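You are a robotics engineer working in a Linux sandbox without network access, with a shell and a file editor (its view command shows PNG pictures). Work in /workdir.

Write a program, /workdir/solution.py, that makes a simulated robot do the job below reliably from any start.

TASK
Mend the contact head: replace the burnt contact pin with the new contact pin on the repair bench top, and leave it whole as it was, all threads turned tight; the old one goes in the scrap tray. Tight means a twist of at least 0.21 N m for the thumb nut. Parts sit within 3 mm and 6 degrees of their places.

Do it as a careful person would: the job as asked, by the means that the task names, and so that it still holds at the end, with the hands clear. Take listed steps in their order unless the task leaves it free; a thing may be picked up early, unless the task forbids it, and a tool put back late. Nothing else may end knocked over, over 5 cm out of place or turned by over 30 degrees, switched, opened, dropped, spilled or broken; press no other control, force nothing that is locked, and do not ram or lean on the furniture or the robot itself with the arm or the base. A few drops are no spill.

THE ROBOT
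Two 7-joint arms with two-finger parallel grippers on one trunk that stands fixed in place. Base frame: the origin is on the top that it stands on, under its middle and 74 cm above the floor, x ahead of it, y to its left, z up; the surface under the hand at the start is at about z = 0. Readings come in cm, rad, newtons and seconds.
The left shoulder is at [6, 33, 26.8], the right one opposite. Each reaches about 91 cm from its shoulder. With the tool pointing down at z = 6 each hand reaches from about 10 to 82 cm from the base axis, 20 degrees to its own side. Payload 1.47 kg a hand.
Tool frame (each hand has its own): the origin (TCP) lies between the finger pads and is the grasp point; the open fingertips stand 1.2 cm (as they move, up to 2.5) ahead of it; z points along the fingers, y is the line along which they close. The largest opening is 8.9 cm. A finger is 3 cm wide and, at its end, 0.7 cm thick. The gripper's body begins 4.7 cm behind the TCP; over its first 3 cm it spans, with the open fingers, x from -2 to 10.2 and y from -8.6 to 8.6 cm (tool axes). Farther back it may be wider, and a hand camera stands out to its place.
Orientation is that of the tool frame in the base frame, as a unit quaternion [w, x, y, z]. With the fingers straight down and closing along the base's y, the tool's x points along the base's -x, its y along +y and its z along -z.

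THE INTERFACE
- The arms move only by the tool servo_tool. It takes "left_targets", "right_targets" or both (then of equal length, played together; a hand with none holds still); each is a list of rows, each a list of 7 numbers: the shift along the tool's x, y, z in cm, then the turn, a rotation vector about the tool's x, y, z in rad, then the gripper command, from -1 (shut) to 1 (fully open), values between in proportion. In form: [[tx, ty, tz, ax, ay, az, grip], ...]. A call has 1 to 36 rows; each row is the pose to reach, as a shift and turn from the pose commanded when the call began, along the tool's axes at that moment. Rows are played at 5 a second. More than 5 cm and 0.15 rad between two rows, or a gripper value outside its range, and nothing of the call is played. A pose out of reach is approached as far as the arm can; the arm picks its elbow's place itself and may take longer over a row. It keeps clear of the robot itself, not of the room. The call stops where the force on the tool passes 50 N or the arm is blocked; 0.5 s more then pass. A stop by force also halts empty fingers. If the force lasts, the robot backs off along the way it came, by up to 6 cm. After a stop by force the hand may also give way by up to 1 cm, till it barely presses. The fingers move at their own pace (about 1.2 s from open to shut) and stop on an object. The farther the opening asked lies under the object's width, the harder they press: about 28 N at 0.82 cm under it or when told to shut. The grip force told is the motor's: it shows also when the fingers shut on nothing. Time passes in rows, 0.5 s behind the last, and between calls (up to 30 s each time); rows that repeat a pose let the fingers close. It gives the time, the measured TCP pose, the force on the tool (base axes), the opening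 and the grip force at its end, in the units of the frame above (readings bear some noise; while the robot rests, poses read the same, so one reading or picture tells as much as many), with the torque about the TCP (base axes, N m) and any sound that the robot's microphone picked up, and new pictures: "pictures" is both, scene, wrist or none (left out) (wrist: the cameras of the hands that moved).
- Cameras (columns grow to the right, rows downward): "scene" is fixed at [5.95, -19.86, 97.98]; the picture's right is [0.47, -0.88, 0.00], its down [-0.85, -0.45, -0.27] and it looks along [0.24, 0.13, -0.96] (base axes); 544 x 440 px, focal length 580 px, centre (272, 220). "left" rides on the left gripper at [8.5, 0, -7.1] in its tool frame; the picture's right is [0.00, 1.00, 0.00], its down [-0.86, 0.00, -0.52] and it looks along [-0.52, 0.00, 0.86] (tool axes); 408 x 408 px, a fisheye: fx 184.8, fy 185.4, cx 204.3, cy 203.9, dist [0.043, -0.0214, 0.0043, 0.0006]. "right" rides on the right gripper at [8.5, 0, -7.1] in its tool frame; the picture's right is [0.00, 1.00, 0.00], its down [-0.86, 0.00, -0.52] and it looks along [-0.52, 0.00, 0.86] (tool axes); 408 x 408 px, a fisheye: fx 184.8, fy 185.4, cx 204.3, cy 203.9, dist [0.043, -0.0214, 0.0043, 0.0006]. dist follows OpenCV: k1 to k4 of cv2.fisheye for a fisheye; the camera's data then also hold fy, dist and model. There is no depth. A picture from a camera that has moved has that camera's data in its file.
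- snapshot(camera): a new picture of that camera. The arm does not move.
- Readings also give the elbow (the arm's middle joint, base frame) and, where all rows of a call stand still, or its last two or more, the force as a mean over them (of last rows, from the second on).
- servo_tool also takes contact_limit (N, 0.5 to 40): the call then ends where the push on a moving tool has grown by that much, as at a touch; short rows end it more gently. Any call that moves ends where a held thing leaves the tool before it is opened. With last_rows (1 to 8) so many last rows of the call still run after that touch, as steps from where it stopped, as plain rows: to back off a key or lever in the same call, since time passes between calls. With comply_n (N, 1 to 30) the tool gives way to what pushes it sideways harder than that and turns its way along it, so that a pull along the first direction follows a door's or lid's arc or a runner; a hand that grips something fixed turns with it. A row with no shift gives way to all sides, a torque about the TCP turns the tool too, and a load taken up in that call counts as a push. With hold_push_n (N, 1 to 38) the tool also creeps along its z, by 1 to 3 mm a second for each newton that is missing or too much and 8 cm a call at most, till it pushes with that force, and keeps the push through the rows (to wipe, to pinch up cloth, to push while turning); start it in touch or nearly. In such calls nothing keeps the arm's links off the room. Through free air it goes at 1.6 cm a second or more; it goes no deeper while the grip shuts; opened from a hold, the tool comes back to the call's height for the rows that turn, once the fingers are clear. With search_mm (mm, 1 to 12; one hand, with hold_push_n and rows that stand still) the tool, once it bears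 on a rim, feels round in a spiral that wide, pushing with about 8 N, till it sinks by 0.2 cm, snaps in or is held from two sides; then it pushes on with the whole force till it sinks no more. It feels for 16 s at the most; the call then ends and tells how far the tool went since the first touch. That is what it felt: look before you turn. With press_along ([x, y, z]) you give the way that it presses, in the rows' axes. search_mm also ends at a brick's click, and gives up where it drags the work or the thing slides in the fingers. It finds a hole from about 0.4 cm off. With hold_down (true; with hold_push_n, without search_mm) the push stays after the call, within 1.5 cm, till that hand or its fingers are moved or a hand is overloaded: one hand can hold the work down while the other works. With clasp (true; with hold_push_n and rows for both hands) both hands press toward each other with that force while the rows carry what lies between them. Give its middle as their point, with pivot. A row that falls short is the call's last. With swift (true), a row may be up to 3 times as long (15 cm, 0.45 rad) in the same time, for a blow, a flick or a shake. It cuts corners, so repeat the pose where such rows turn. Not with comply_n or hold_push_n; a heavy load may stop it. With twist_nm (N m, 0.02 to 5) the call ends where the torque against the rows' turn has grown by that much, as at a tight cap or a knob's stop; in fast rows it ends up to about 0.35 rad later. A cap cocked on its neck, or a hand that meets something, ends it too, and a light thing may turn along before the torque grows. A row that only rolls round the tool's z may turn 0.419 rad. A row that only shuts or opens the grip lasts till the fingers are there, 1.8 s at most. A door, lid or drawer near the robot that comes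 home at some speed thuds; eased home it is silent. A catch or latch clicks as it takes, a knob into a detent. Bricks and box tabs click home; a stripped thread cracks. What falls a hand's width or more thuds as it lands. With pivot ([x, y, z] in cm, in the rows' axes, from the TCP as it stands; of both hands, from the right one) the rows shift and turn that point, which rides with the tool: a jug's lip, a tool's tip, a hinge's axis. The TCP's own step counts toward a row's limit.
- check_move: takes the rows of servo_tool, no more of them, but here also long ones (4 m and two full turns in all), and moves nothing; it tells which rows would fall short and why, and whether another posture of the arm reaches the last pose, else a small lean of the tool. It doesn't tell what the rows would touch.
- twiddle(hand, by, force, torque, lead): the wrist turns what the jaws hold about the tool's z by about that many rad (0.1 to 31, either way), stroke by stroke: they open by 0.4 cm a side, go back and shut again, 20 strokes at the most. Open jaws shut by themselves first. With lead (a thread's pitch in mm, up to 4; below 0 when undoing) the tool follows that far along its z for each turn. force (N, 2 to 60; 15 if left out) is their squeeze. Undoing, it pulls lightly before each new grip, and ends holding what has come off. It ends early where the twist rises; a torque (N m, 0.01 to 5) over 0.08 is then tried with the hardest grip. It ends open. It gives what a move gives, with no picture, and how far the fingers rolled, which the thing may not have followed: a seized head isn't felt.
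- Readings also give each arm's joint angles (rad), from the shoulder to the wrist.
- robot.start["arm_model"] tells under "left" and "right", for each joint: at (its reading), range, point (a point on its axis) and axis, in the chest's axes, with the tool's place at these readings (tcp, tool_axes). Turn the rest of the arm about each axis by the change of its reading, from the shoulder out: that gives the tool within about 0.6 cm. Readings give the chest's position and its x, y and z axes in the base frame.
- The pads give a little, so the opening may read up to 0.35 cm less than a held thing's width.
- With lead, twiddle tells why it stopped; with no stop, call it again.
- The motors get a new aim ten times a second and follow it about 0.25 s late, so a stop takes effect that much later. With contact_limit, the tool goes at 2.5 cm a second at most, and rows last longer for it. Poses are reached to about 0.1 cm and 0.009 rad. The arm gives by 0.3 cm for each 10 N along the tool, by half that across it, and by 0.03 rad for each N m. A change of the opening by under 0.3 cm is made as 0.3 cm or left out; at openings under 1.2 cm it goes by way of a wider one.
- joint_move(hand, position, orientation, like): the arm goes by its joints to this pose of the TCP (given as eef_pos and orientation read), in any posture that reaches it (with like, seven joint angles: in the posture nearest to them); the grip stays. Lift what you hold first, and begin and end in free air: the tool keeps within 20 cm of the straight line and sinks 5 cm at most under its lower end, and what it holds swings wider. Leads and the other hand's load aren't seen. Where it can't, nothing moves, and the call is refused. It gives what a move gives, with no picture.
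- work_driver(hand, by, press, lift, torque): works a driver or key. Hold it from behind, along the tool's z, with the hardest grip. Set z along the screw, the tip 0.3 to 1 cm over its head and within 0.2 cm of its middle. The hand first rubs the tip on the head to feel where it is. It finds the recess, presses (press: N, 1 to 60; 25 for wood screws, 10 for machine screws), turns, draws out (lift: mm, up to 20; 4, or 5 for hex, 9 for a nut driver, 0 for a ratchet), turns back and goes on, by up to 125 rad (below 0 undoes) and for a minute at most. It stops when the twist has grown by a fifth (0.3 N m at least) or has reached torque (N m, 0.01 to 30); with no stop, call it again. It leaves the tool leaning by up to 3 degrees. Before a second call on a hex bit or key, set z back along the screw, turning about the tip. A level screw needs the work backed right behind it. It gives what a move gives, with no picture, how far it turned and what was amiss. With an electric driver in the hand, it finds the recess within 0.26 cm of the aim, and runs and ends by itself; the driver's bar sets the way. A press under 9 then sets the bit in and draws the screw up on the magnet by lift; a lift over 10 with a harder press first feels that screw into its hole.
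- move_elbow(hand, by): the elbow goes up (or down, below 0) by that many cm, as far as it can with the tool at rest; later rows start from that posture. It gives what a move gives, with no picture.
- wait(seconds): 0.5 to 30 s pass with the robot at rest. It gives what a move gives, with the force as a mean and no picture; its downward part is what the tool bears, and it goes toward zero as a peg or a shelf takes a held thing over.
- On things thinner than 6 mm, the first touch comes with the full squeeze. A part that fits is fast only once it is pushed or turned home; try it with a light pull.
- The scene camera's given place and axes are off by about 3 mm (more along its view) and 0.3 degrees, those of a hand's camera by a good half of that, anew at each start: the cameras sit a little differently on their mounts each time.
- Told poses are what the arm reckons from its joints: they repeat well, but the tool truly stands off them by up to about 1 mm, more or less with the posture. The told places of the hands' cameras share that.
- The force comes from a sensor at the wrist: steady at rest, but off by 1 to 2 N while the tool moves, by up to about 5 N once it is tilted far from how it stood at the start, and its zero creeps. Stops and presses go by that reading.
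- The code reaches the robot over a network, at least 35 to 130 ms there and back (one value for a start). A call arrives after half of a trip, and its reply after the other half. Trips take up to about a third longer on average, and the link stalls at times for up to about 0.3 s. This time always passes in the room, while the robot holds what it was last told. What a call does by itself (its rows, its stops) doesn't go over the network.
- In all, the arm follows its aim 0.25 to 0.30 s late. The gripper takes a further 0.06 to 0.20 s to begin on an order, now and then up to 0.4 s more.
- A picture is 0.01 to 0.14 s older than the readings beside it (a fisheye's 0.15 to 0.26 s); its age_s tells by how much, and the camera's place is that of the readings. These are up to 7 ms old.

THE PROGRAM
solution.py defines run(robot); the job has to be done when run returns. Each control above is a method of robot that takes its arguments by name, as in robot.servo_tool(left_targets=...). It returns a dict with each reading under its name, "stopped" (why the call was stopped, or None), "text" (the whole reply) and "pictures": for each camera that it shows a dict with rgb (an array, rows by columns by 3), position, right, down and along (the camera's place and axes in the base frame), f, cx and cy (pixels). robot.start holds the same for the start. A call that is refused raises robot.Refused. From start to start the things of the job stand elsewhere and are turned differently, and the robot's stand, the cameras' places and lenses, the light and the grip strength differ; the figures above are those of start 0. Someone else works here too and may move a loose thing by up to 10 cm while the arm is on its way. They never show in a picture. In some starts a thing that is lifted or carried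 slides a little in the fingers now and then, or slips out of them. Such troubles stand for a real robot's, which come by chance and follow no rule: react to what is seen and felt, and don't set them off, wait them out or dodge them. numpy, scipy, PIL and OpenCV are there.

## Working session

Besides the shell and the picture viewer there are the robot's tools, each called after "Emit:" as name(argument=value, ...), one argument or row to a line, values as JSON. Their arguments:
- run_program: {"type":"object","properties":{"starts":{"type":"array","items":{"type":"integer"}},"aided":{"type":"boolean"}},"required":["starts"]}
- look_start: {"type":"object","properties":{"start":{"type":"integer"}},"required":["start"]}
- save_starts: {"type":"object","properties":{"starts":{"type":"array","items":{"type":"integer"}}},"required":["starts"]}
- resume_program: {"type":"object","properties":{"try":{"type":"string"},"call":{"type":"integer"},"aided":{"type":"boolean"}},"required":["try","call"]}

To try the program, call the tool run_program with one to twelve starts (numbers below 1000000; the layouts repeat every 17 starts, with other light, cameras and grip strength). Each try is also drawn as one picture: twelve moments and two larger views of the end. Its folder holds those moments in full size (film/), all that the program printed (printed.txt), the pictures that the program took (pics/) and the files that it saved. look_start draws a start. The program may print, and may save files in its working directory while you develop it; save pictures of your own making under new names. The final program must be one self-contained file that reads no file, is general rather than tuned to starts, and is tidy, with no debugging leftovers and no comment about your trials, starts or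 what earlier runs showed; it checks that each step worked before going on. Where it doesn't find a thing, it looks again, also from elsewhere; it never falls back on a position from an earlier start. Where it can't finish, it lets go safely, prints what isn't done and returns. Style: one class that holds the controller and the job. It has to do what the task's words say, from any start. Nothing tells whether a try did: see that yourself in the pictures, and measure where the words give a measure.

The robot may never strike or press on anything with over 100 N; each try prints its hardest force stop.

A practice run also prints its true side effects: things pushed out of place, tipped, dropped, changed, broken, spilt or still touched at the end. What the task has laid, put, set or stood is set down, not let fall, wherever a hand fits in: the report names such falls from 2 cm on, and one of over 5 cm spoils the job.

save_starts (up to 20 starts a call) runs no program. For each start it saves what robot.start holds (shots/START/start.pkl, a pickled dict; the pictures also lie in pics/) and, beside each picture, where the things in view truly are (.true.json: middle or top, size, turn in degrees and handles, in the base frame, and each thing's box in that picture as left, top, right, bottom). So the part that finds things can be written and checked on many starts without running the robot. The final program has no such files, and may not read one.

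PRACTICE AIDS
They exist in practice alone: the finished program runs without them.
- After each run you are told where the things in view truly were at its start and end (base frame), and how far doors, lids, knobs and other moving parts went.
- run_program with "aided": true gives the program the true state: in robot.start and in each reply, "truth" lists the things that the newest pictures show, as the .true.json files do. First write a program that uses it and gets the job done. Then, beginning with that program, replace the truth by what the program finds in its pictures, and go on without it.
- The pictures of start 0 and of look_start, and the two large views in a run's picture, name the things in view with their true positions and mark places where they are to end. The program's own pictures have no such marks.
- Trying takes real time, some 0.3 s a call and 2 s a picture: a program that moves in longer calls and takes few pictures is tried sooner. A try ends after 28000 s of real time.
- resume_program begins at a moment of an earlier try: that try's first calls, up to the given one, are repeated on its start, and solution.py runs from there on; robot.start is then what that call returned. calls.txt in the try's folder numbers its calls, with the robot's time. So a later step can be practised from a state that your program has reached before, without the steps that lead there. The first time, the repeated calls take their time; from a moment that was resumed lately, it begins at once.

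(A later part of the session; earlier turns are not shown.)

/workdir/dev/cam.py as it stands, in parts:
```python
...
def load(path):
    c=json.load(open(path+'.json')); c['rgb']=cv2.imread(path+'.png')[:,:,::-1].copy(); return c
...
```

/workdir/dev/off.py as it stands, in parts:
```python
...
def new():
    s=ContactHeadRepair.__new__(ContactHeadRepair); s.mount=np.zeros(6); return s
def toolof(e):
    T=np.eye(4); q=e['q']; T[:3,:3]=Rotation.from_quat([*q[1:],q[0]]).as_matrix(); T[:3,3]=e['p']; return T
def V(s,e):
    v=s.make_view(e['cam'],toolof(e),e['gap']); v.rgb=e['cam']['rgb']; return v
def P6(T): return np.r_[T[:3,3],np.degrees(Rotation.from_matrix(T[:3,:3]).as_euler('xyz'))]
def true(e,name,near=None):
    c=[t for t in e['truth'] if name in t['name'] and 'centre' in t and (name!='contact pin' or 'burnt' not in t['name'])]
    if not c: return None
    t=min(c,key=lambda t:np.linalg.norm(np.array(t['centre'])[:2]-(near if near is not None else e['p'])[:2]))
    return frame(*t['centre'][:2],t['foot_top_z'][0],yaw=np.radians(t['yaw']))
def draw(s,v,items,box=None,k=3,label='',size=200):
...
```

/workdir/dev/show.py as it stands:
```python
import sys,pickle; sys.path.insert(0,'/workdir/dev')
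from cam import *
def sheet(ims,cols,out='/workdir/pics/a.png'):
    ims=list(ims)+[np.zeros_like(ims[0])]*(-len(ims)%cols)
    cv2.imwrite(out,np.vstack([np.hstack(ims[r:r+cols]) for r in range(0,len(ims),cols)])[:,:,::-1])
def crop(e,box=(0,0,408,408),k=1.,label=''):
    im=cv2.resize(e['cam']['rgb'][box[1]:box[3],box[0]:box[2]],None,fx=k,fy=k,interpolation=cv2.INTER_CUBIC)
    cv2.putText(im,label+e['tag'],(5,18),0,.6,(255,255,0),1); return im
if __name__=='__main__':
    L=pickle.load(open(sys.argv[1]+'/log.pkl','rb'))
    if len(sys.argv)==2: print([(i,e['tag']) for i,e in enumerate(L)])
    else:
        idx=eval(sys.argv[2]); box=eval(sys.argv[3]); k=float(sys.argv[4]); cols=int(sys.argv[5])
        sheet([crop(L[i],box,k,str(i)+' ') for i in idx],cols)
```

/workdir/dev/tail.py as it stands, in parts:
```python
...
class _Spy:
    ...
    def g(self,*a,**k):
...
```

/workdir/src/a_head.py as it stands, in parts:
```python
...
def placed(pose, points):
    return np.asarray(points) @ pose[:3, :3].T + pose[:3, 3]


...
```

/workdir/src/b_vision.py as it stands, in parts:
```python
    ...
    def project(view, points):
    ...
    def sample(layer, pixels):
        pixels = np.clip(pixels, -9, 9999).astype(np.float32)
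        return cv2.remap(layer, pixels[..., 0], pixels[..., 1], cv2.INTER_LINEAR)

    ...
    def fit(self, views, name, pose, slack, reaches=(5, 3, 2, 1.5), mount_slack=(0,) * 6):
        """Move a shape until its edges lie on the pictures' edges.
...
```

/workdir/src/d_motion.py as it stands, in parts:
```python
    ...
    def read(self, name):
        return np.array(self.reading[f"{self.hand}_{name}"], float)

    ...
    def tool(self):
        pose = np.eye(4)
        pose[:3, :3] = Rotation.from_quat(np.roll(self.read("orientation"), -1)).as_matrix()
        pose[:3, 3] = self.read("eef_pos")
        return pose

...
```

View /workdir/runs/019_start13/film.png

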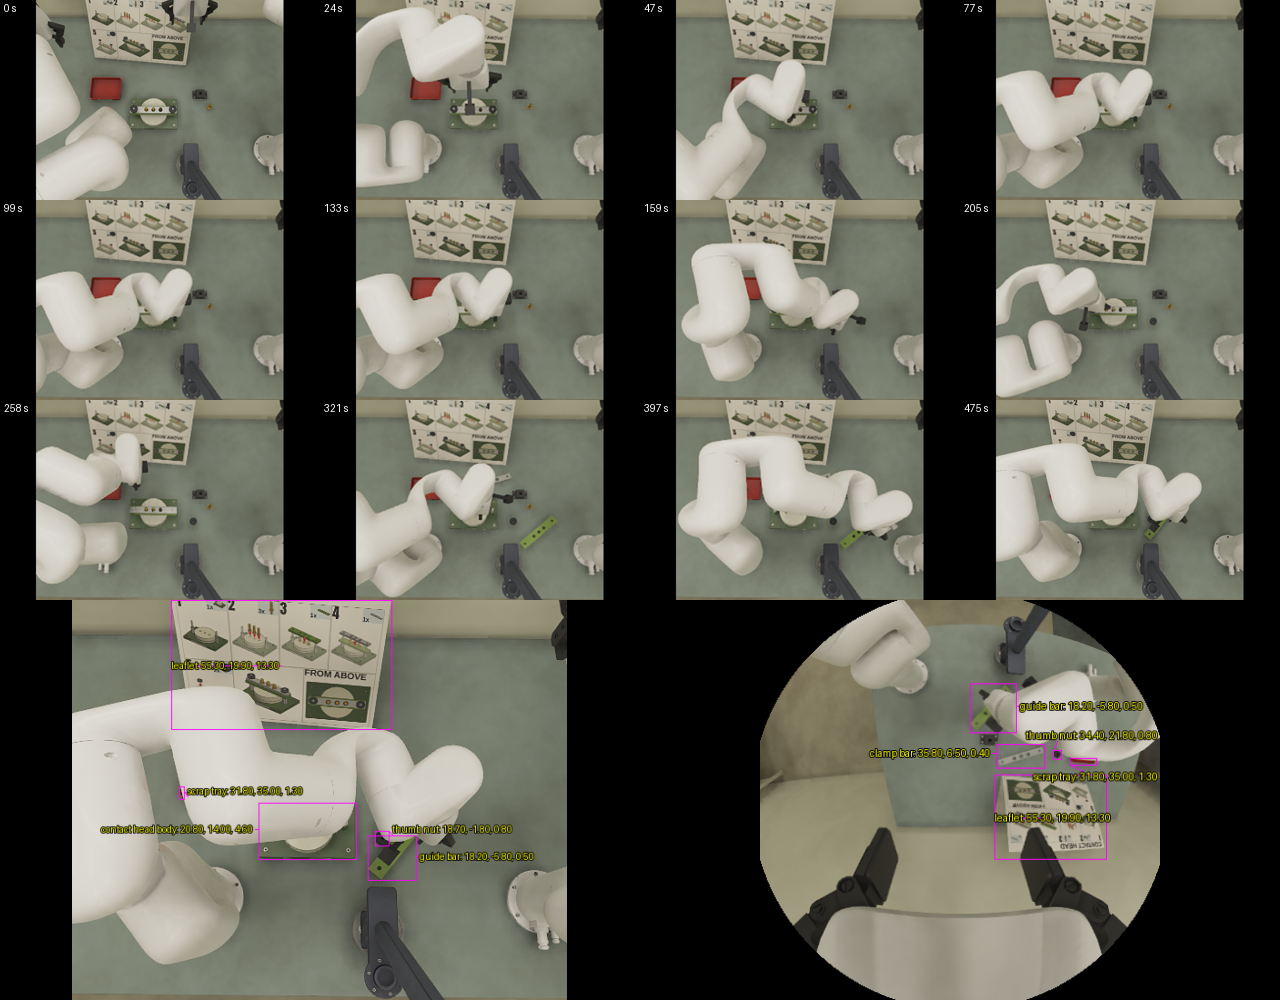

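```bash
cd /workdir && cat > dev/slides.py <<'E'
exec(open('/workdir/dev/off.py').read())
NM={'nut':'nut','clamp bar':'clamp','guide bar':'guide','new pin':'contact pin','burnt pin':'burnt'}
for d in sorted(sum([glob.glob('/workdir/runs/%s_*'%a) for a in sys.argv[1:]],[])):
    L=pickle.load(open(d+'/log.pkl','rb')); out=[]; first=None; pos={}
    for i,e in enumerate(L):
        if not e['held']: first=None
        else:
            T=toolof(e); c=[t for t in e['truth'] if NM[e['held']] in t['name'] and 'centre' in t]
            if c:
                t=min(c,key=lambda t:np.linalg.norm(np.array(t['centre'])-T[:3,3])); g=np.r_[placed(np.linalg.inv(T),t['centre']),t['tilt']]
                if first is None or 'draw_off' in e['tag']:
                    first=g; exp=placed(e['grip'],[0,0,{'nut':.75,'clamp bar':.4,'guide bar':.5}.get(e['held'],3.1)])
                    if np.abs(exp-g[:3]).max()>.25: out.append('%d:%s first %s'%(i,e['held'],(g[:3]-exp).round(2)))
                elif np.abs((g-first)*[1,1,1,.1]).max()>.25: out.append('%d:%s %s'%(i,e['held'],(g-first).round(2))); first=g
        # loose things against belief
        for n,P,seated in e['things']:
            if seated or n==e['held']: continue
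            key={'head':'body','tray':'tray',**NM}[n]; c=[t for t in e['truth'] if key in t['name'] and 'centre' in t and t['foot_top_z'][0]<1 and (n!='new pin' or 'burnt' not in t['name'])]
            if c and n!='nut':
                dd=min(np.linalg.norm(np.array(t['centre'][:2])-P[:2,3]) for t in c)
                if dd>1.0 and n not in pos: pos[n]=1; out.append('%d:%s off %.1f'%(i,n,dd))
    print(d[-11:],out)
E
python3 dev/slides.py 015 019
```

```text
/015_start0 ['18:guide bar [ 0.01 -0.02  0.54  0.  ]']
015_start15 []
/015_start2 []
/019_start1 []
019_start10 []
019_start11 []
019_start12 ['15:clamp bar [ 0.01 -0.04  0.37  0.  ]']
019_start13 ['15:clamp bar [ 0.14 -0.2   0.41  0.  ]', '36:guide bar off 3.2']
/019_start3 []
/019_start4 []
/019_start5 ['33:guide bar off 8.2']
/019_start6 []
/019_start7 []
/019_start8 []
/019_start9 []
```

```bash
cd /workdir && cat > dev/e6.py <<'E'
exec(open('/workdir/dev/off.py').read())
L=pickle.load(open('/workdir/runs/019_start5/log.pkl','rb')); s=new(); ims=[]
for i in (59,60):
    e=L[i]; s.mount=e['mount']; v=V(s,e); ims.append(v.rgb); print((v.rgb[200,200]+2)/v.image[200,200])
    ims.append((np.dstack([v.classes['steel'],v.classes['bench'],v.classes['dark']])*255).astype(np.uint8))
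M=pickle.load(open('/workdir/runs/019_start4/map.pkl','rb'))
for r in ('019_start4','019_start12'):
    M=pickle.load(open('/workdir/runs/%s/map.pkl'%r,'rb'))
    im=np.dstack([M['low']==0,M['tall']==0,M['low']>4.5]).astype(np.uint8)*200
    ims.append(cv2.resize(im.transpose(1,0,2)[::-1,::-1],(408,408)))
sheet(ims,3)
E
python3 dev/e6.py
```

```text
[ 99.154 107.916  92.089]
[151.458 150.348 127.471]
```

View /workdir/pics/a.png

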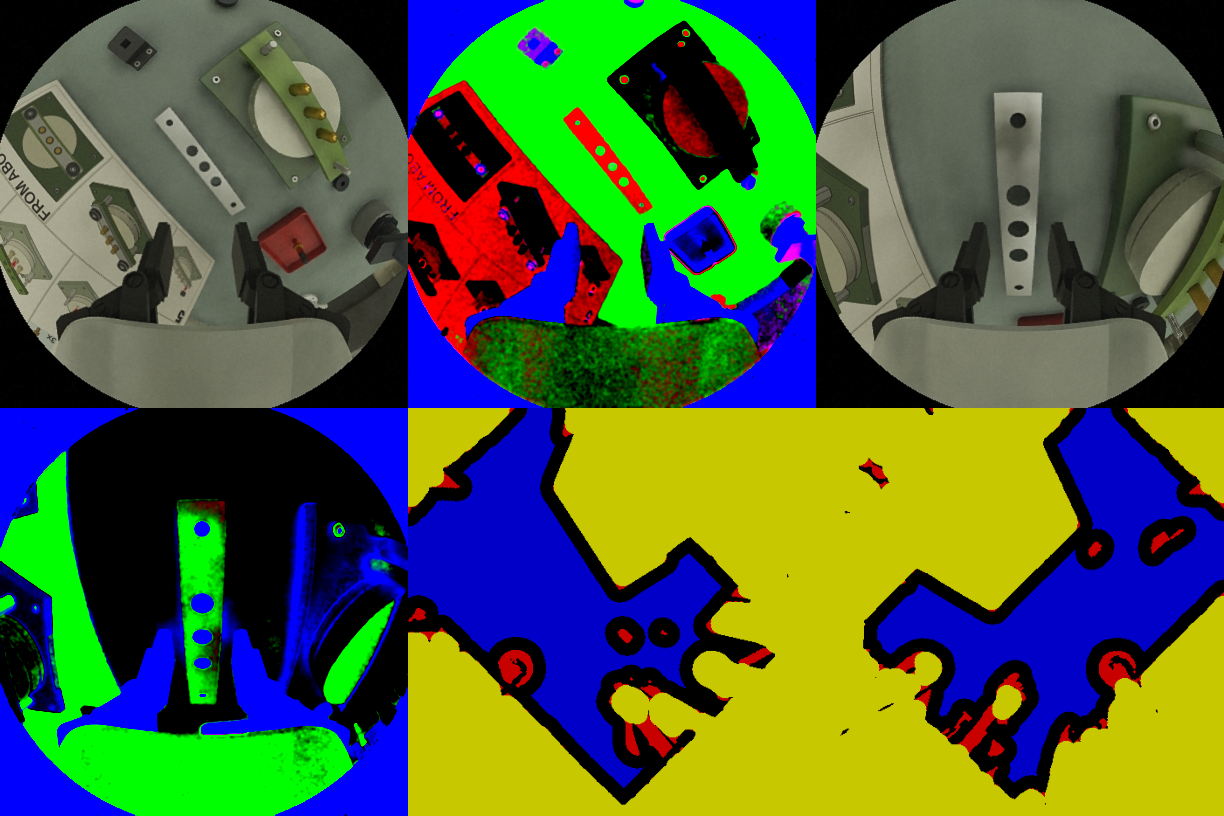

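```bash
cd /workdir && cat > dev/e7.py <<'E'
exec(open('/workdir/dev/off.py').read())
NM={'nut':'nut','clamp bar':'clamp','guide bar':'guide','new pin':'contact pin','burnt pin':'burnt'}
res={}
for d in sorted(sum([glob.glob('/workdir/runs/%s_*'%a) for a in sys.argv[1:]],[])):
    L=pickle.load(open(d+'/log.pkl','rb')); s=new(); out=[]
    for i,e in enumerate(L):
        if not e['held']: continue
        if 'line_up' in e['tag'] and i%2: continue
        s.mount=e['mount']; v=V(s,e); n=e['held']
        sl=(0.3,0.1,0.5,0.01,0.03,0.02) if 'bar' in n else (0.5,0.1,0.5,0,0.01,0)
        P,su=s.fit([v],n,v.tool@e['grip'],sl,(4,3,2,1.5,1.5))
        dlt=P6(np.linalg.inv(v.tool@e['grip'])@P)
        res.setdefault((n,e['tag'].split('/')[0]),[]).append(np.r_[dlt,su]); out.append('%s%.2f'%(n[0],dlt[2]))
    print(d[-7:],' '.join(out))
for k,r in res.items():
    r=np.array(r); print(k,len(r),'med',np.median(r,0).round(2),'sd',r.std(0).round(2))
E
python3 dev/e7.py 019
```

```text
_start1 n-0.11 n-0.03 n-0.12 n-0.04 c-0.04 c0.04 g-0.05 g0.03 b0.01 b0.07 b0.08 n0.03 n0.00 n-0.19 n-0.23 n-0.14 g-0.03 g-0.07 g0.04 g-0.04 c-0.02 c0.02 c-0.01 c-0.05 n-0.06 n-0.07 n-0.07 n-0.03 n-0.07 n-0.06 n-0.04
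start10 n-0.17 n-0.05 n-0.17 n-0.13 c-0.04 c0.01 g-0.06 g-0.02 b-0.09 b-0.00 b-0.01 n-0.01 n-0.06 n0.04 g-0.01 g-0.05 g-0.00 g0.01 c-0.00 c-0.03 c-0.01 n-0.15 n-0.23 n-0.21 n-0.20 n-0.19 n-0.19
start11 n-0.06 n-0.06 n-0.04
start12 n-0.11 n-0.09 n-0.08 n0.07 c-0.02 c-0.38 g-0.09 g0.05
start13 n-0.18 n0.00 n-0.31 n-0.27 c-0.03 c-0.38 g-0.16 g0.07 b-0.18 b-0.04 b-0.01 n-0.10 n-0.06 n-0.24 n-0.21 g-0.05
_start3 n-0.04 n-0.03 n-0.10 n-0.04 c0.01 c-0.04 g-0.07 g0.06 b0.09 b0.04 b0.14 n0.10 n-0.27 n-0.30 g-0.02 g-0.02 g0.06 g0.04 c0.02 c-0.03 c-0.00 c-0.00 n-0.06 n-0.05 n-0.05 n-0.04 n-0.10 n-0.08
_start4 n-0.23 n-0.16 n-0.17 n-0.11 c-0.05 c0.01 g-0.08 g-0.06 b-0.08 b-0.09 b-0.02
_start5 n-0.05 n-0.08 n-0.07 n0.01 c-0.05 c0.03 g-0.08 g0.01 b0.10 b0.07 b0.13 n0.12 n-0.34 n-0.07 n-0.06 g-0.02 g-0.00 g-0.01 g0.01
_start6 n-0.14 n0.00 n-0.20 n-0.06 c0.01 c-0.03 g-0.05 g-0.01 b0.05 b0.02 b-0.02 n0.06 n0.00 n0.01 n0.17 g-0.01 g-0.02 g-0.02 g-0.01 g0.04 c-0.02 c0.01 c-0.01 c0.00 n-0.12 n-0.17 n-0.17 n-0.06 n-0.15 n-0.14
_start7 n-0.30 n-0.25 n-0.23 n-0.17 c-0.06 c0.04 g-0.14 g0.09 b-0.04 b-0.02 b-0.04 n-0.05 n-0.02 n-0.27 n-0.17 g-0.06 g0.04 g-0.01 c-0.05 c-0.01 c-0.00 n-0.16 n-0.24 n-0.22 n-0.12 n-0.24 n-0.20
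_start8 n-0.11 n-0.03 n0.04 n-0.01 c0.02 c-0.02 g0.02 g-0.03 b0.12 b0.10 b0.13 n0.10 n-0.37 n-0.14 g-0.03 g0.02 g0.01 g0.02 g0.06 c-0.02 c-0.00 c0.00 n-0.04 n-0.07 n-0.06 n-0.02 n0.01 n-0.05 n-0.02 n-0.03
_start9 n-0.05 n-0.03 n-0.06 n0.01 c0.00 c0.01 g-0.08 g0.02 b0.05 b0.04 b0.04 b0.12 n0.04 n0.03 n0.12 g-0.01 g-0.02 g0.01 c-0.02 c0.00 c0.00 c-0.01 c0.05 n-0.08 n-0.02 n0.02 n-0.09 n-0.05 n-0.07
('nut', 'draw_off') 38 med [-0.08  0.02 -0.11  0.   -0.05 -0.    0.97] sd [0.07 0.07 0.08 0.   0.03 0.   0.06]
('nut', 'park') 23 med [-0.03 -0.01 -0.04 -0.   -0.04  0.    0.85] sd [0.12 0.07 0.08 0.   0.03 0.   0.1 ]
('clamp bar', 'draw_off') 18 med [-0.   -0.01 -0.02  0.01  0.04 -0.04  0.93] sd [0.03 0.07 0.02 0.03 0.14 0.11 0.04]
('clamp bar', 'park') 11 med [ 0.04 -0.01  0.01  0.03 -0.01 -0.02  0.91] sd [0.09 0.12 0.15 0.04 0.19 0.07 0.04]
('guide bar', 'draw_off') 20 med [-0.02  0.01 -0.05 -0.02  0.06 -0.09  0.84] sd [0.03 0.06 0.04 0.03 0.13 0.09 0.06]
('guide bar', 'park') 11 med [-0.   -0.    0.02 -0.01 -0.17 -0.01  0.83] sd [0.11 0.05 0.04 0.04 0.17 0.09 0.13]
('burnt pin', 'draw_off') 10 med [-0.08 -0.01  0.03 -0.   -0.01  0.    0.75] sd [0.09 0.04 0.09 0.   0.04 0.   0.06]
('burnt pin', 'scrap') 21 med [ 0.02 -0.03  0.04 -0.   -0.04  0.    0.83] sd [0.09 0.05 0.06 0.   0.04 0.   0.11]
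('new pin', 'draw_off') 9 med [ 0.07 -0.01  0.04  0.    0.05 -0.    0.87] sd [0.06 0.07 0.07 0.   0.04 0.   0.1 ]
('new pin', 'insert') 9 med [-0.04 -0.01 -0.06  0.    0.05  0.    0.7 ] sd [0.19 0.04 0.15 0.   0.05 0.   0.05]
('new pin', 'line_up') 15 med [-0.14 -0.01 -0.14  0.    0.12  0.    0.66] sd [0.16 0.02 0.14 0.   0.08 0.   0.12]
('guide bar', 'insert') 8 med [ 0.01 -0.04 -0.02  0.02  0.21  0.04  0.85] sd [0.11 0.12 0.03 0.04 0.26 0.09 0.06]
('guide bar', 'line_up') 16 med [ 0.   -0.    0.01  0.02  0.02 -0.01  0.86] sd [0.03 0.02 0.03 0.03 0.12 0.06 0.06]
('clamp bar', 'insert') 7 med [-0.02  0.03 -0.   -0.03  0.03  0.03  0.96] sd [0.05 0.07 0.02 0.04 0.05 0.05 0.04]
('clamp bar', 'line_up') 12 med [-0.   -0.   -0.   -0.01 -0.01  0.    0.96] sd [0.02 0.01 0.02 0.02 0.05 0.01 0.03]
('nut', 'insert') 14 med [-0.1   0.03 -0.08 -0.   -0.05 -0.    0.94] sd [0.13 0.09 0.08 0.   0.03 0.   0.05]
('nut', 'line_up') 17 med [-0.06  0.01 -0.07  0.   -0.03 -0.    0.97] sd [0.07 0.04 0.07 0.   0.03 0.   0.05]
```

```bash
cd /workdir && for d in runs/019_start*; do echo -n "${d: -7}: "; awk '/> insert/{printf " | %s ",$3} /> line_up/{printf "L"} /PIC/{if(l)printf "."} /> line_up/{l=1} /^  #|^>|^    #/{l=0} /^    #.*changed by/{for(i=1;i<=NF;i++) if($i=="F") printf "z%s(%s%s)",$(i-1),$(i+1),$(i+2)} /> tighten/{printf " T"}' $d/trace.txt | tr -d '[]'; echo; done; grep -n -B3 -A3 "PIC 3[23]$" runs/019_start5/trace.txt | cut -c1-150; python3 -c "
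import pickle
L=pickle.load(open('runs/015_start0/log.pkl','rb')); print(L[60]['truth']); print({k:v for k,v in L[60]['cam'].items() if k!='rgb'})
r=pickle.load(open('shots/0/start.pkl','rb')); print(r['arm_model']['left'])"
```

```text
_start1:  | new L......z8.97(-0.4,-0.2,) | guide L...z8.16(0.0,0.3,) | clamp L...z9.16(0.0,0.0,) | nut L..z10.77(-0.5,-0.2,) T | nut L....z10.78(-0.4,0.4,) T
start10:  | new L..z10.54(-0.1,0.0,)z8.91(-0.5,0.0,) | guide L....z8.18(-0.2,-0.2,) | clamp L..z9.22(-0.2,0.0,) | nut L..z10.79(0.0,0.3,) T | nut L..z10.82(-0.3,0.3,) T
start11: 
start12: 
start13:  | new L.....z8.93(-0.3,-0.1,) | guide z3.78(-0.7,-0.3,)z3.76(-0.1,-0.1,)z3.75(-0.3,-0.2,)z3.77(-0.5,-0.1,)
_start3:  | new L...z8.93(0.1,-0.1,) | guide L..z11.65(-0.1,0.3,)z11.62(-0.2,0.5,)L..z8.16(0.0,0.3,) | clamp L....z9.21(-0.3,0.7,) | nut L..z10.73(-0.3,0.1,) T | nut L..z10.78(-0.5,-0.3,) T
_start4: 
_start5:  | new L....z8.98(-0.1,1.0,) | guide L...z8.13(-0.2,0.7,)
_start6:  | new L....z8.97(-0.2,-0.5,) | guide L.....z8.07(0.0,-0.6,) | clamp L...z9.23(-0.6,0.1,) | nut L..z11.67(-0.8,0.0,)z10.76(-0.8,0.0,) T | nut L..z10.76(-0.4,-0.6,) T
_start7:  | new L.....z8.97(-0.7,-0.5,) | guide L..z8.11(-1.2,-0.5,) | clamp L..z9.22(-1.0,-0.9,) | nut L..z10.75(-1.0,-0.7,) T | nut L..z10.76(-0.8,-0.7,) T
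_start8:  | new L..z10.75(-0.3,-0.1,)z9.07(-0.4,0.1,) | guide L......z8.28(-0.1,-0.2,) | clamp L..z9.21(0.1,-0.1,) | nut L....z10.76(0.4,-1.3,) T | nut L....z10.76(0.0,0.2,) T
_start9:  | new L...z10.4(0.7,0.0,)z8.92(0.4,0.1,) | guide L..z8.2(0.0,-0.2,) | clamp L.....z9.19(-0.1,0.2,) | nut L..z10.77(1.6,0.5,) T | nut L..z10.73(0.2,0.7,) T
346-  > reach_round guide bar
347-    #245 413 servo 9 [30.72, -41.04, 13.41] F [-0.1, 0.7, 0.3] Tz 0.0 gap 4.88 0.1 J7 0.01 
348-    #246 413 servo 1 [30.82, -40.96, 13.4] F [0.1, 1.0, 0.7] Tz 0.0 gap 4.88 0.1 J7 0.01 
349:      #248 PIC 32
350-      search 1.09@(30.8,-40.9) -1.00@(17.3,-54.4) -1.00@(17.3,-54.4)
351-      fit guide bar [30.93 -41.01 -0.01|0.0 0.0 162.2] 0.92
352-    #249 416 servo 4 [30.89, -40.96, 4.64] F [-0.3, 0.9, 0.7] Tz 0.0 gap 4.88 0.1 J7 0.01 
353:      #251 PIC 33
354-         TRUE guide bar [23.5, -44.5, 0.5] 163.0 0 [0.0, 1.0]
355-      search 0.21@(28.8,-42.2) -1.00@(17.4,-54.5) -1.00@(17.4,-54.5)
356-      search 0.44@(30.0,-27.2) 0.43@(24.3,-44.6) 0.43@(30.3,-46.7)
[{'name': 'contact pin', 'centre': [24.1, -15.8, 6.3], 'size': [1.8, 1.8, 6.2], 'yaw': -45.0, 'tilt': 0, 'foot_top_z': [3.2, 9.4]}, {'name': 'contact pin', 'centre': [26.1, -17.8, 6.3], 'size': [1.8, 1.8, 6.2], 'yaw': -45.0, 'tilt': 0, 'foot_top_z': [3.2, 9.4]}, {'name': 'contact pin', 'centre': [28.1, -19.8, 6.3], 'size': [1.8, 1.8, 6.2], 'yaw': 0.0, 'tilt': 0, 'foot_top_z': [3.2, 9.4]}, {'name': 'guide bar', 'centre': [26.1, -17.8, 6.1], 'size': [18.4, 3.4, 1.0], 'yaw': 135.0, 'tilt': 0, 'foot_top_z': [5.6, 6.6]}, {'name': 'clamp bar', 'centre': [26.1, -17.8, 7.0], 'size': [18.4, 2.6, 0.8], 'yaw': -45.0, 'tilt': 0, 'foot_top_z': [6.6, 7.4]}, {'name': 'thumb nut', 'centre': [13.3, -6.4, 0.8], 'size': [3.0, 3.0, 1.5], 'yaw': -83.0, 'tilt': 0, 'foot_top_z':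 [0.0, 1.5]}, {'name': 'thumb nut', 'centre': [34.8, -34.4, 0.8], 'size': [3.0, 3.0, 1.5], 'yaw': -179.0, 'tilt': 180, 'foot_top_z': [0.0, 1.5]}, {'name': 'burnt contact pin', 'centre': [19.0, 4.8, 3.5], 'size': [1.8, 1.8, 6.2], 'yaw': 0.0, 'tilt': 0, 'foot_top_z': [0.4, 6.6]}, {'name': 'scrap tray', 'top': [19.0, 4.9, 0.4], 'size': [12.0, 9.0], 'yaw': -45.0}, {'name': 'contact head body', 'centre': [26.0, -17.8, 4.6], 'size': [20.0, 13.0, 9.2], 'yaw': -45.0, 'tilt': 0, 'foot_top_z': [0.0, 9.2]}, {'name': 'leaflet', 'centre': [55.3, 3.8, 13.3], 'size': [42.0, 19.3, 26.5], 'yaw': -49.0, 'tilt': 0, 'foot_top_z': [0.0, 26.5]}, {'name': 'scrap tray', 'centre': [19.0, 4.9, 1.3], 'size': [13.0, 10.0, 2.5], 'yaw': -45.0, 'tilt': 0, 'foot_top_z': [0.0, 2.5]}]
{'position': array([ 31.73, -22.55,  24.93]), 'right': array([0.7228, 0.691 , 0.0032]), 'down': array([ 0.59  , -0.6196,  0.5177]), 'along': array([ 0.3598, -0.3723, -0.8555]), 'f': 184.8, 'cx': 204.3, 'cy': 203.9, 'fy': 185.4, 'dist': array([ 0.043 , -0.0214,  0.0043,  0.0006]), 'model': 'fisheye', 'age_s': 0.155}
{'at': [0.44157, 0.12531, 0.24155, 1.78303, -0.03194, 1.23831, -2.44957], 'range': [[-3.05433, 3.05433], [-2.02458, 2.05949], [-3.05433, 3.05433], [-0.05236, 3.15905], [-3.05433, 3.05433], [-1.65806, 3.10669], [-3.05433, 3.05433]], 'point': [[6.0, 33.0, 0.0], [6.0, 33.0, 0.0], [9.31, 31.43, 29.07], [13.35, 28.14, 28.44], [40.38, 6.07, 24.53], [40.38, 6.07, 24.53], [46.22, 1.23, 14.82]], 'axis': [[0.0, 0.0, -1.0], [0.4274, 0.9041, 0.0], [-0.113, 0.0534, -0.9922], [0.6295, 0.7764, -0.0299], [-0.7277, 0.6026, 0.3277], [0.6379, 0.7701, 0.0002], [0.0009, -0.001, 1.0]], 'slides': [False, False, False, False, False, False, False], 'tcp': [46.21, 1.25, -0.16], 'tool_axes': [[-1.0, -0.0003, 0.0009], [-0.0003, 1.0, 0.001],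 [-0.0009, 0.001, -1.0]]}
```

```bash
cd /workdir && cat > dev/e6.py <<'E'
exec(open('/workdir/dev/off.py').read())
s=new(); ims=[]
L=pickle.load(open('/workdir/runs/019_start13/log.pkl','rb'))
for i in (40,41):
    e=L[i]; s.mount=e['mount']; v=V(s,e); T=true(e,'guide'); T,su=s.fit([v],'guide bar',T,(1,1,.05,0,0,.1)); print(su); ims.append(draw(s,v,[('guide bar',T)],size=240,k=2.5))
L=pickle.load(open('/workdir/runs/015_start0/log.pkl','rb'))
for i in (61,62):
    e=L[i]; s.mount=e['mount']; v=V(s,e); T=true(e,'nut'); ims.append(draw(s,v,[('nut',T)][:0],box=tuple(np.r_[(c:=s.project(v,placed(T,[0,0,1])).astype(int))-40,c+40]),k=7.5))
sheet(ims,2)
E
python3 dev/e6.py
```

```text
0.7251461988304093
0.7368421052631579
```

View /workdir/pics/a.png

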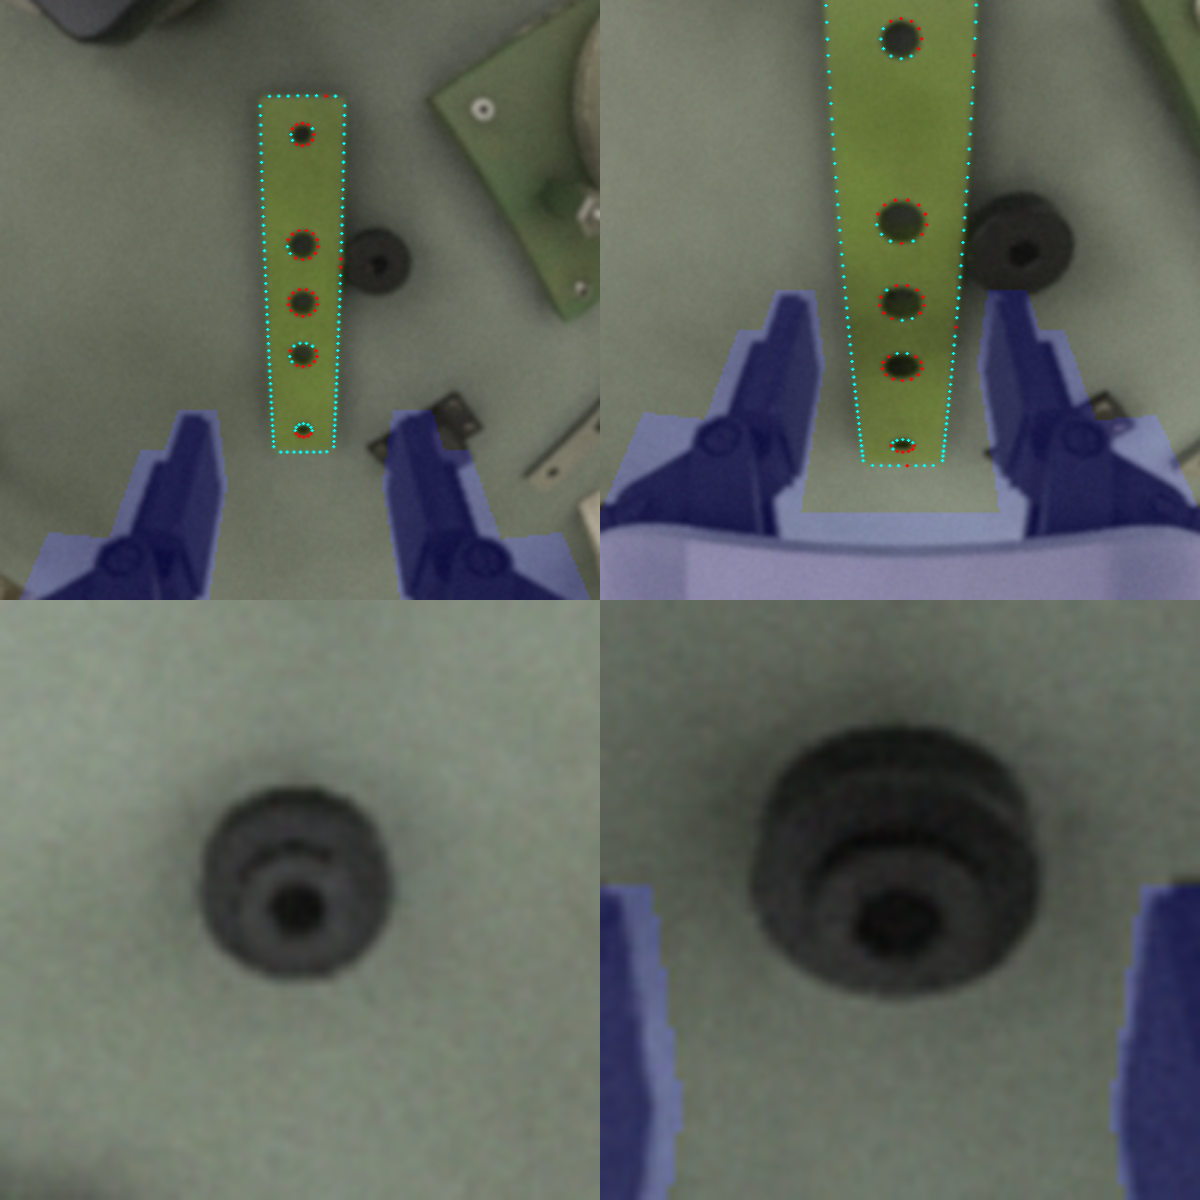

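Emit:
save_starts(
  starts=[17,18,19,20,21,22,23,24,25,26,27,28,29,30,31,32,33,34,35,36],
)

```text
shots/17: start.pkl, pics/000_scene.true.json, pics/000_right.true.json, pics/000_left.true.json
shots/18: start.pkl, pics/000_scene.true.json, pics/000_right.true.json, pics/000_left.true.json
shots/19: start.pkl, pics/000_scene.true.json, pics/000_right.true.json, pics/000_left.true.json
shots/20: start.pkl, pics/000_scene.true.json, pics/000_right.true.json, pics/000_left.true.json
shots/21: start.pkl, pics/000_scene.true.json, pics/000_right.true.json, pics/000_left.true.json
shots/22: start.pkl, pics/000_scene.true.json, pics/000_right.true.json, pics/000_left.true.json
shots/23: start.pkl, pics/000_scene.true.json, pics/000_right.true.json, pics/000_left.true.json
shots/24: start.pkl, pics/000_scene.true.json, pics/000_right.true.json, pics/000_left.true.json
shots/25: start.pkl, pics/000_scene.true.json, pics/000_right.true.json, pics/000_left.true.json
shots/26: start.pkl, pics/000_scene.true.json, pics/000_right.true.json, pics/000_left.true.json
shots/27: start.pkl, pics/000_scene.true.json, pics/000_right.true.json, pics/000_left.true.json
shots/28: start.pkl, pics/000_scene.true.json, pics/000_right.true.json, pics/000_left.true.json
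shots/29: start.pkl, pics/000_scene.true.json, pics/000_right.true.json, pics/000_left.true.json
shots/30: start.pkl, pics/000_scene.true.json, pics/000_right.true.json, pics/000_left.true.json
shots/31: start.pkl, pics/000_scene.true.json, pics/000_right.true.json, pics/000_left.true.json
shots/32: start.pkl, pics/000_scene.true.json, pics/000_right.true.json, pics/000_left.true.json
shots/33: start.pkl, pics/000_scene.true.json, pics/000_right.true.json, pics/000_left.true.json
shots/34: start.pkl, pics/000_scene.true.json, pics/000_right.true.json, pics/000_left.true.json
shots/35: start.pkl, pics/000_scene.true.json, pics/000_right.true.json, pics/000_left.true.json
shots/36: start.pkl, pics/000_scene.true.json, pics/000_right.true.json, pics/000_left.true.json
```

```bash
cd /workdir && cat > dev/e8.py <<'E'
exec(open('/workdir/dev/off.py').read())
def col(s,v,P):
    px=s.project(v,np.array(P,float))[None]; ok=s.sample(v.mask,px)[0]>0
    if ok.sum()<3: return None
    c=np.log(np.median(s.sample(v.rgb.astype(np.float32)+2,px)[0][ok],0)); return np.array([c[0]-c[1],c[1],c[2]-c[1]])
for d in sorted(glob.glob('/workdir/runs/019_*')):
    L=pickle.load(open(d+'/log.pkl','rb')); s=new(); R={}
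    for i,e in enumerate(L):
        if e['held'] or e['p'][2]<9: continue
        s.mount=e['mount']; v=V(s,e); H=true(e,'body'); b=(v.rgb[200,200]+2)/v.image[200,200]; b=np.log(b); b=np.array([b[0]-b[1],b[1],b[2]-b[1]])
        R.setdefault('bench',[]).append(b)
        if H is not None:
            c=col(s,v,placed(H,[(x,y,1.63) for x in (-7,7) for y in (-4.5,4.5,-5.5,5.5)]))
            if c is not None: R.setdefault('plate',[]).append(c-b)
        for n in ('guide','clamp'):
            T=true(e,n)
            if T is not None and T[2,3]<.5:
                c=col(s,v,placed(T,[(x,y,.9) for x in (-5,-4.5,4.5,5,6,-6) for y in (-.7,0,.7)]))
                if c is not None: R.setdefault(n,[]).append(c-b)
    print(d[-7:],' '.join('%s %s..%s'%(k,np.percentile(r,10,axis=0).round(2),np.percentile(r,90,axis=0).round(2)) for k,r in R.items() if k!='clamp'))
E
python3 dev/e8.py | tr -s ' '
```

```text
_start1 bench [-0.14 4.62 -0.07]..[-0.14 4.76 -0.07] plate [-0.06 -0.23 -0.21]..[-0.01 -0.09 -0.1 ] guide [-0.08 0.14 -0.5 ]..[-0.08 0.19 -0.44]
start10 bench [-0.08 4.65 -0.13]..[-0.07 4.76 -0.13] plate [-0.07 -0.23 -0.23]..[-0.01 -0.1 -0.11] guide [-0.1 0.07 -0.51]..[-0.05 0.2 -0.35]
start11 bench [-0.06 4.64 -0.11]..[-0.06 4.74 -0.11] plate [-0.06 -0.24 -0.27]..[-0. -0.12 -0.13]
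start12 bench [-0.03 4.6 -0.15]..[-0.02 4.75 -0.15] plate [-0.06 -0.22 -0.23]..[-0.02 -0.15 -0.11]
start13 bench [-0.05 4.74 -0.14]..[-0.04 4.88 -0.13] plate [-0.07 -0.2 -0.2 ]..[-0.01 -0.1 -0.1 ] guide [-0.1 0.06 -0.58]..[-0.08 0.19 -0.44]
_start3 bench [-0.08 4.61 -0.13]..[-0.07 4.75 -0.12] plate [-0.07 -0.25 -0.24]..[-0. -0.11 -0.12] guide [-0.08 0.15 -0.4 ]..[-0.07 0.24 -0.39]
_start4 bench [-0.09 4.86 -0.12]..[-0.09 5.01 -0.11] plate [-0.06 -0.22 -0.2 ]..[-0.02 -0.1 -0.12] guide [-0.09 0.1 -0.51]..[-0.09 0.1 -0.51]
_start5 bench [-0.09 4.68 -0.16]..[-0.08 4.81 -0.16] plate [-0.06 -0.22 -0.24]..[-0.01 -0.09 -0.12] guide [-0.09 0.12 -0.46]..[-0.06 0.25 -0.38]
_start6 bench [-0.06 4.65 -0.16]..[-0.06 4.74 -0.15] plate [-0.05 -0.2 -0.19]..[ 0.01 -0.14 -0.07] guide [-0.11 0.03 -0.53]..[-0.11 0.03 -0.53]
_start7 bench [-0.03 4.61 -0.16]..[-0.03 4.75 -0.16] plate [-0.06 -0.27 -0.27]..[ 0.01 -0.11 -0.12] guide [-0.11 0.09 -0.6 ]..[-0.09 0.18 -0.53]
_start8 bench [-0.08 4.61 -0.11]..[-0.07 4.72 -0.11] plate [-0.07 -0.28 -0.22]..[-0.02 0.01 -0.11] guide [-0.1 0.2 -0.58]..[-0.08 0.23 -0.45]
_start9 bench [-0.12 4.84 -0.11]..[-0.12 4.95 -0.1 ] plate [-0.06 -0.22 -0.22]..[-0.01 -0.08 -0.12] guide [-0.07 0.17 -0.42]..[-0.03 0.29 -0.26]
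```

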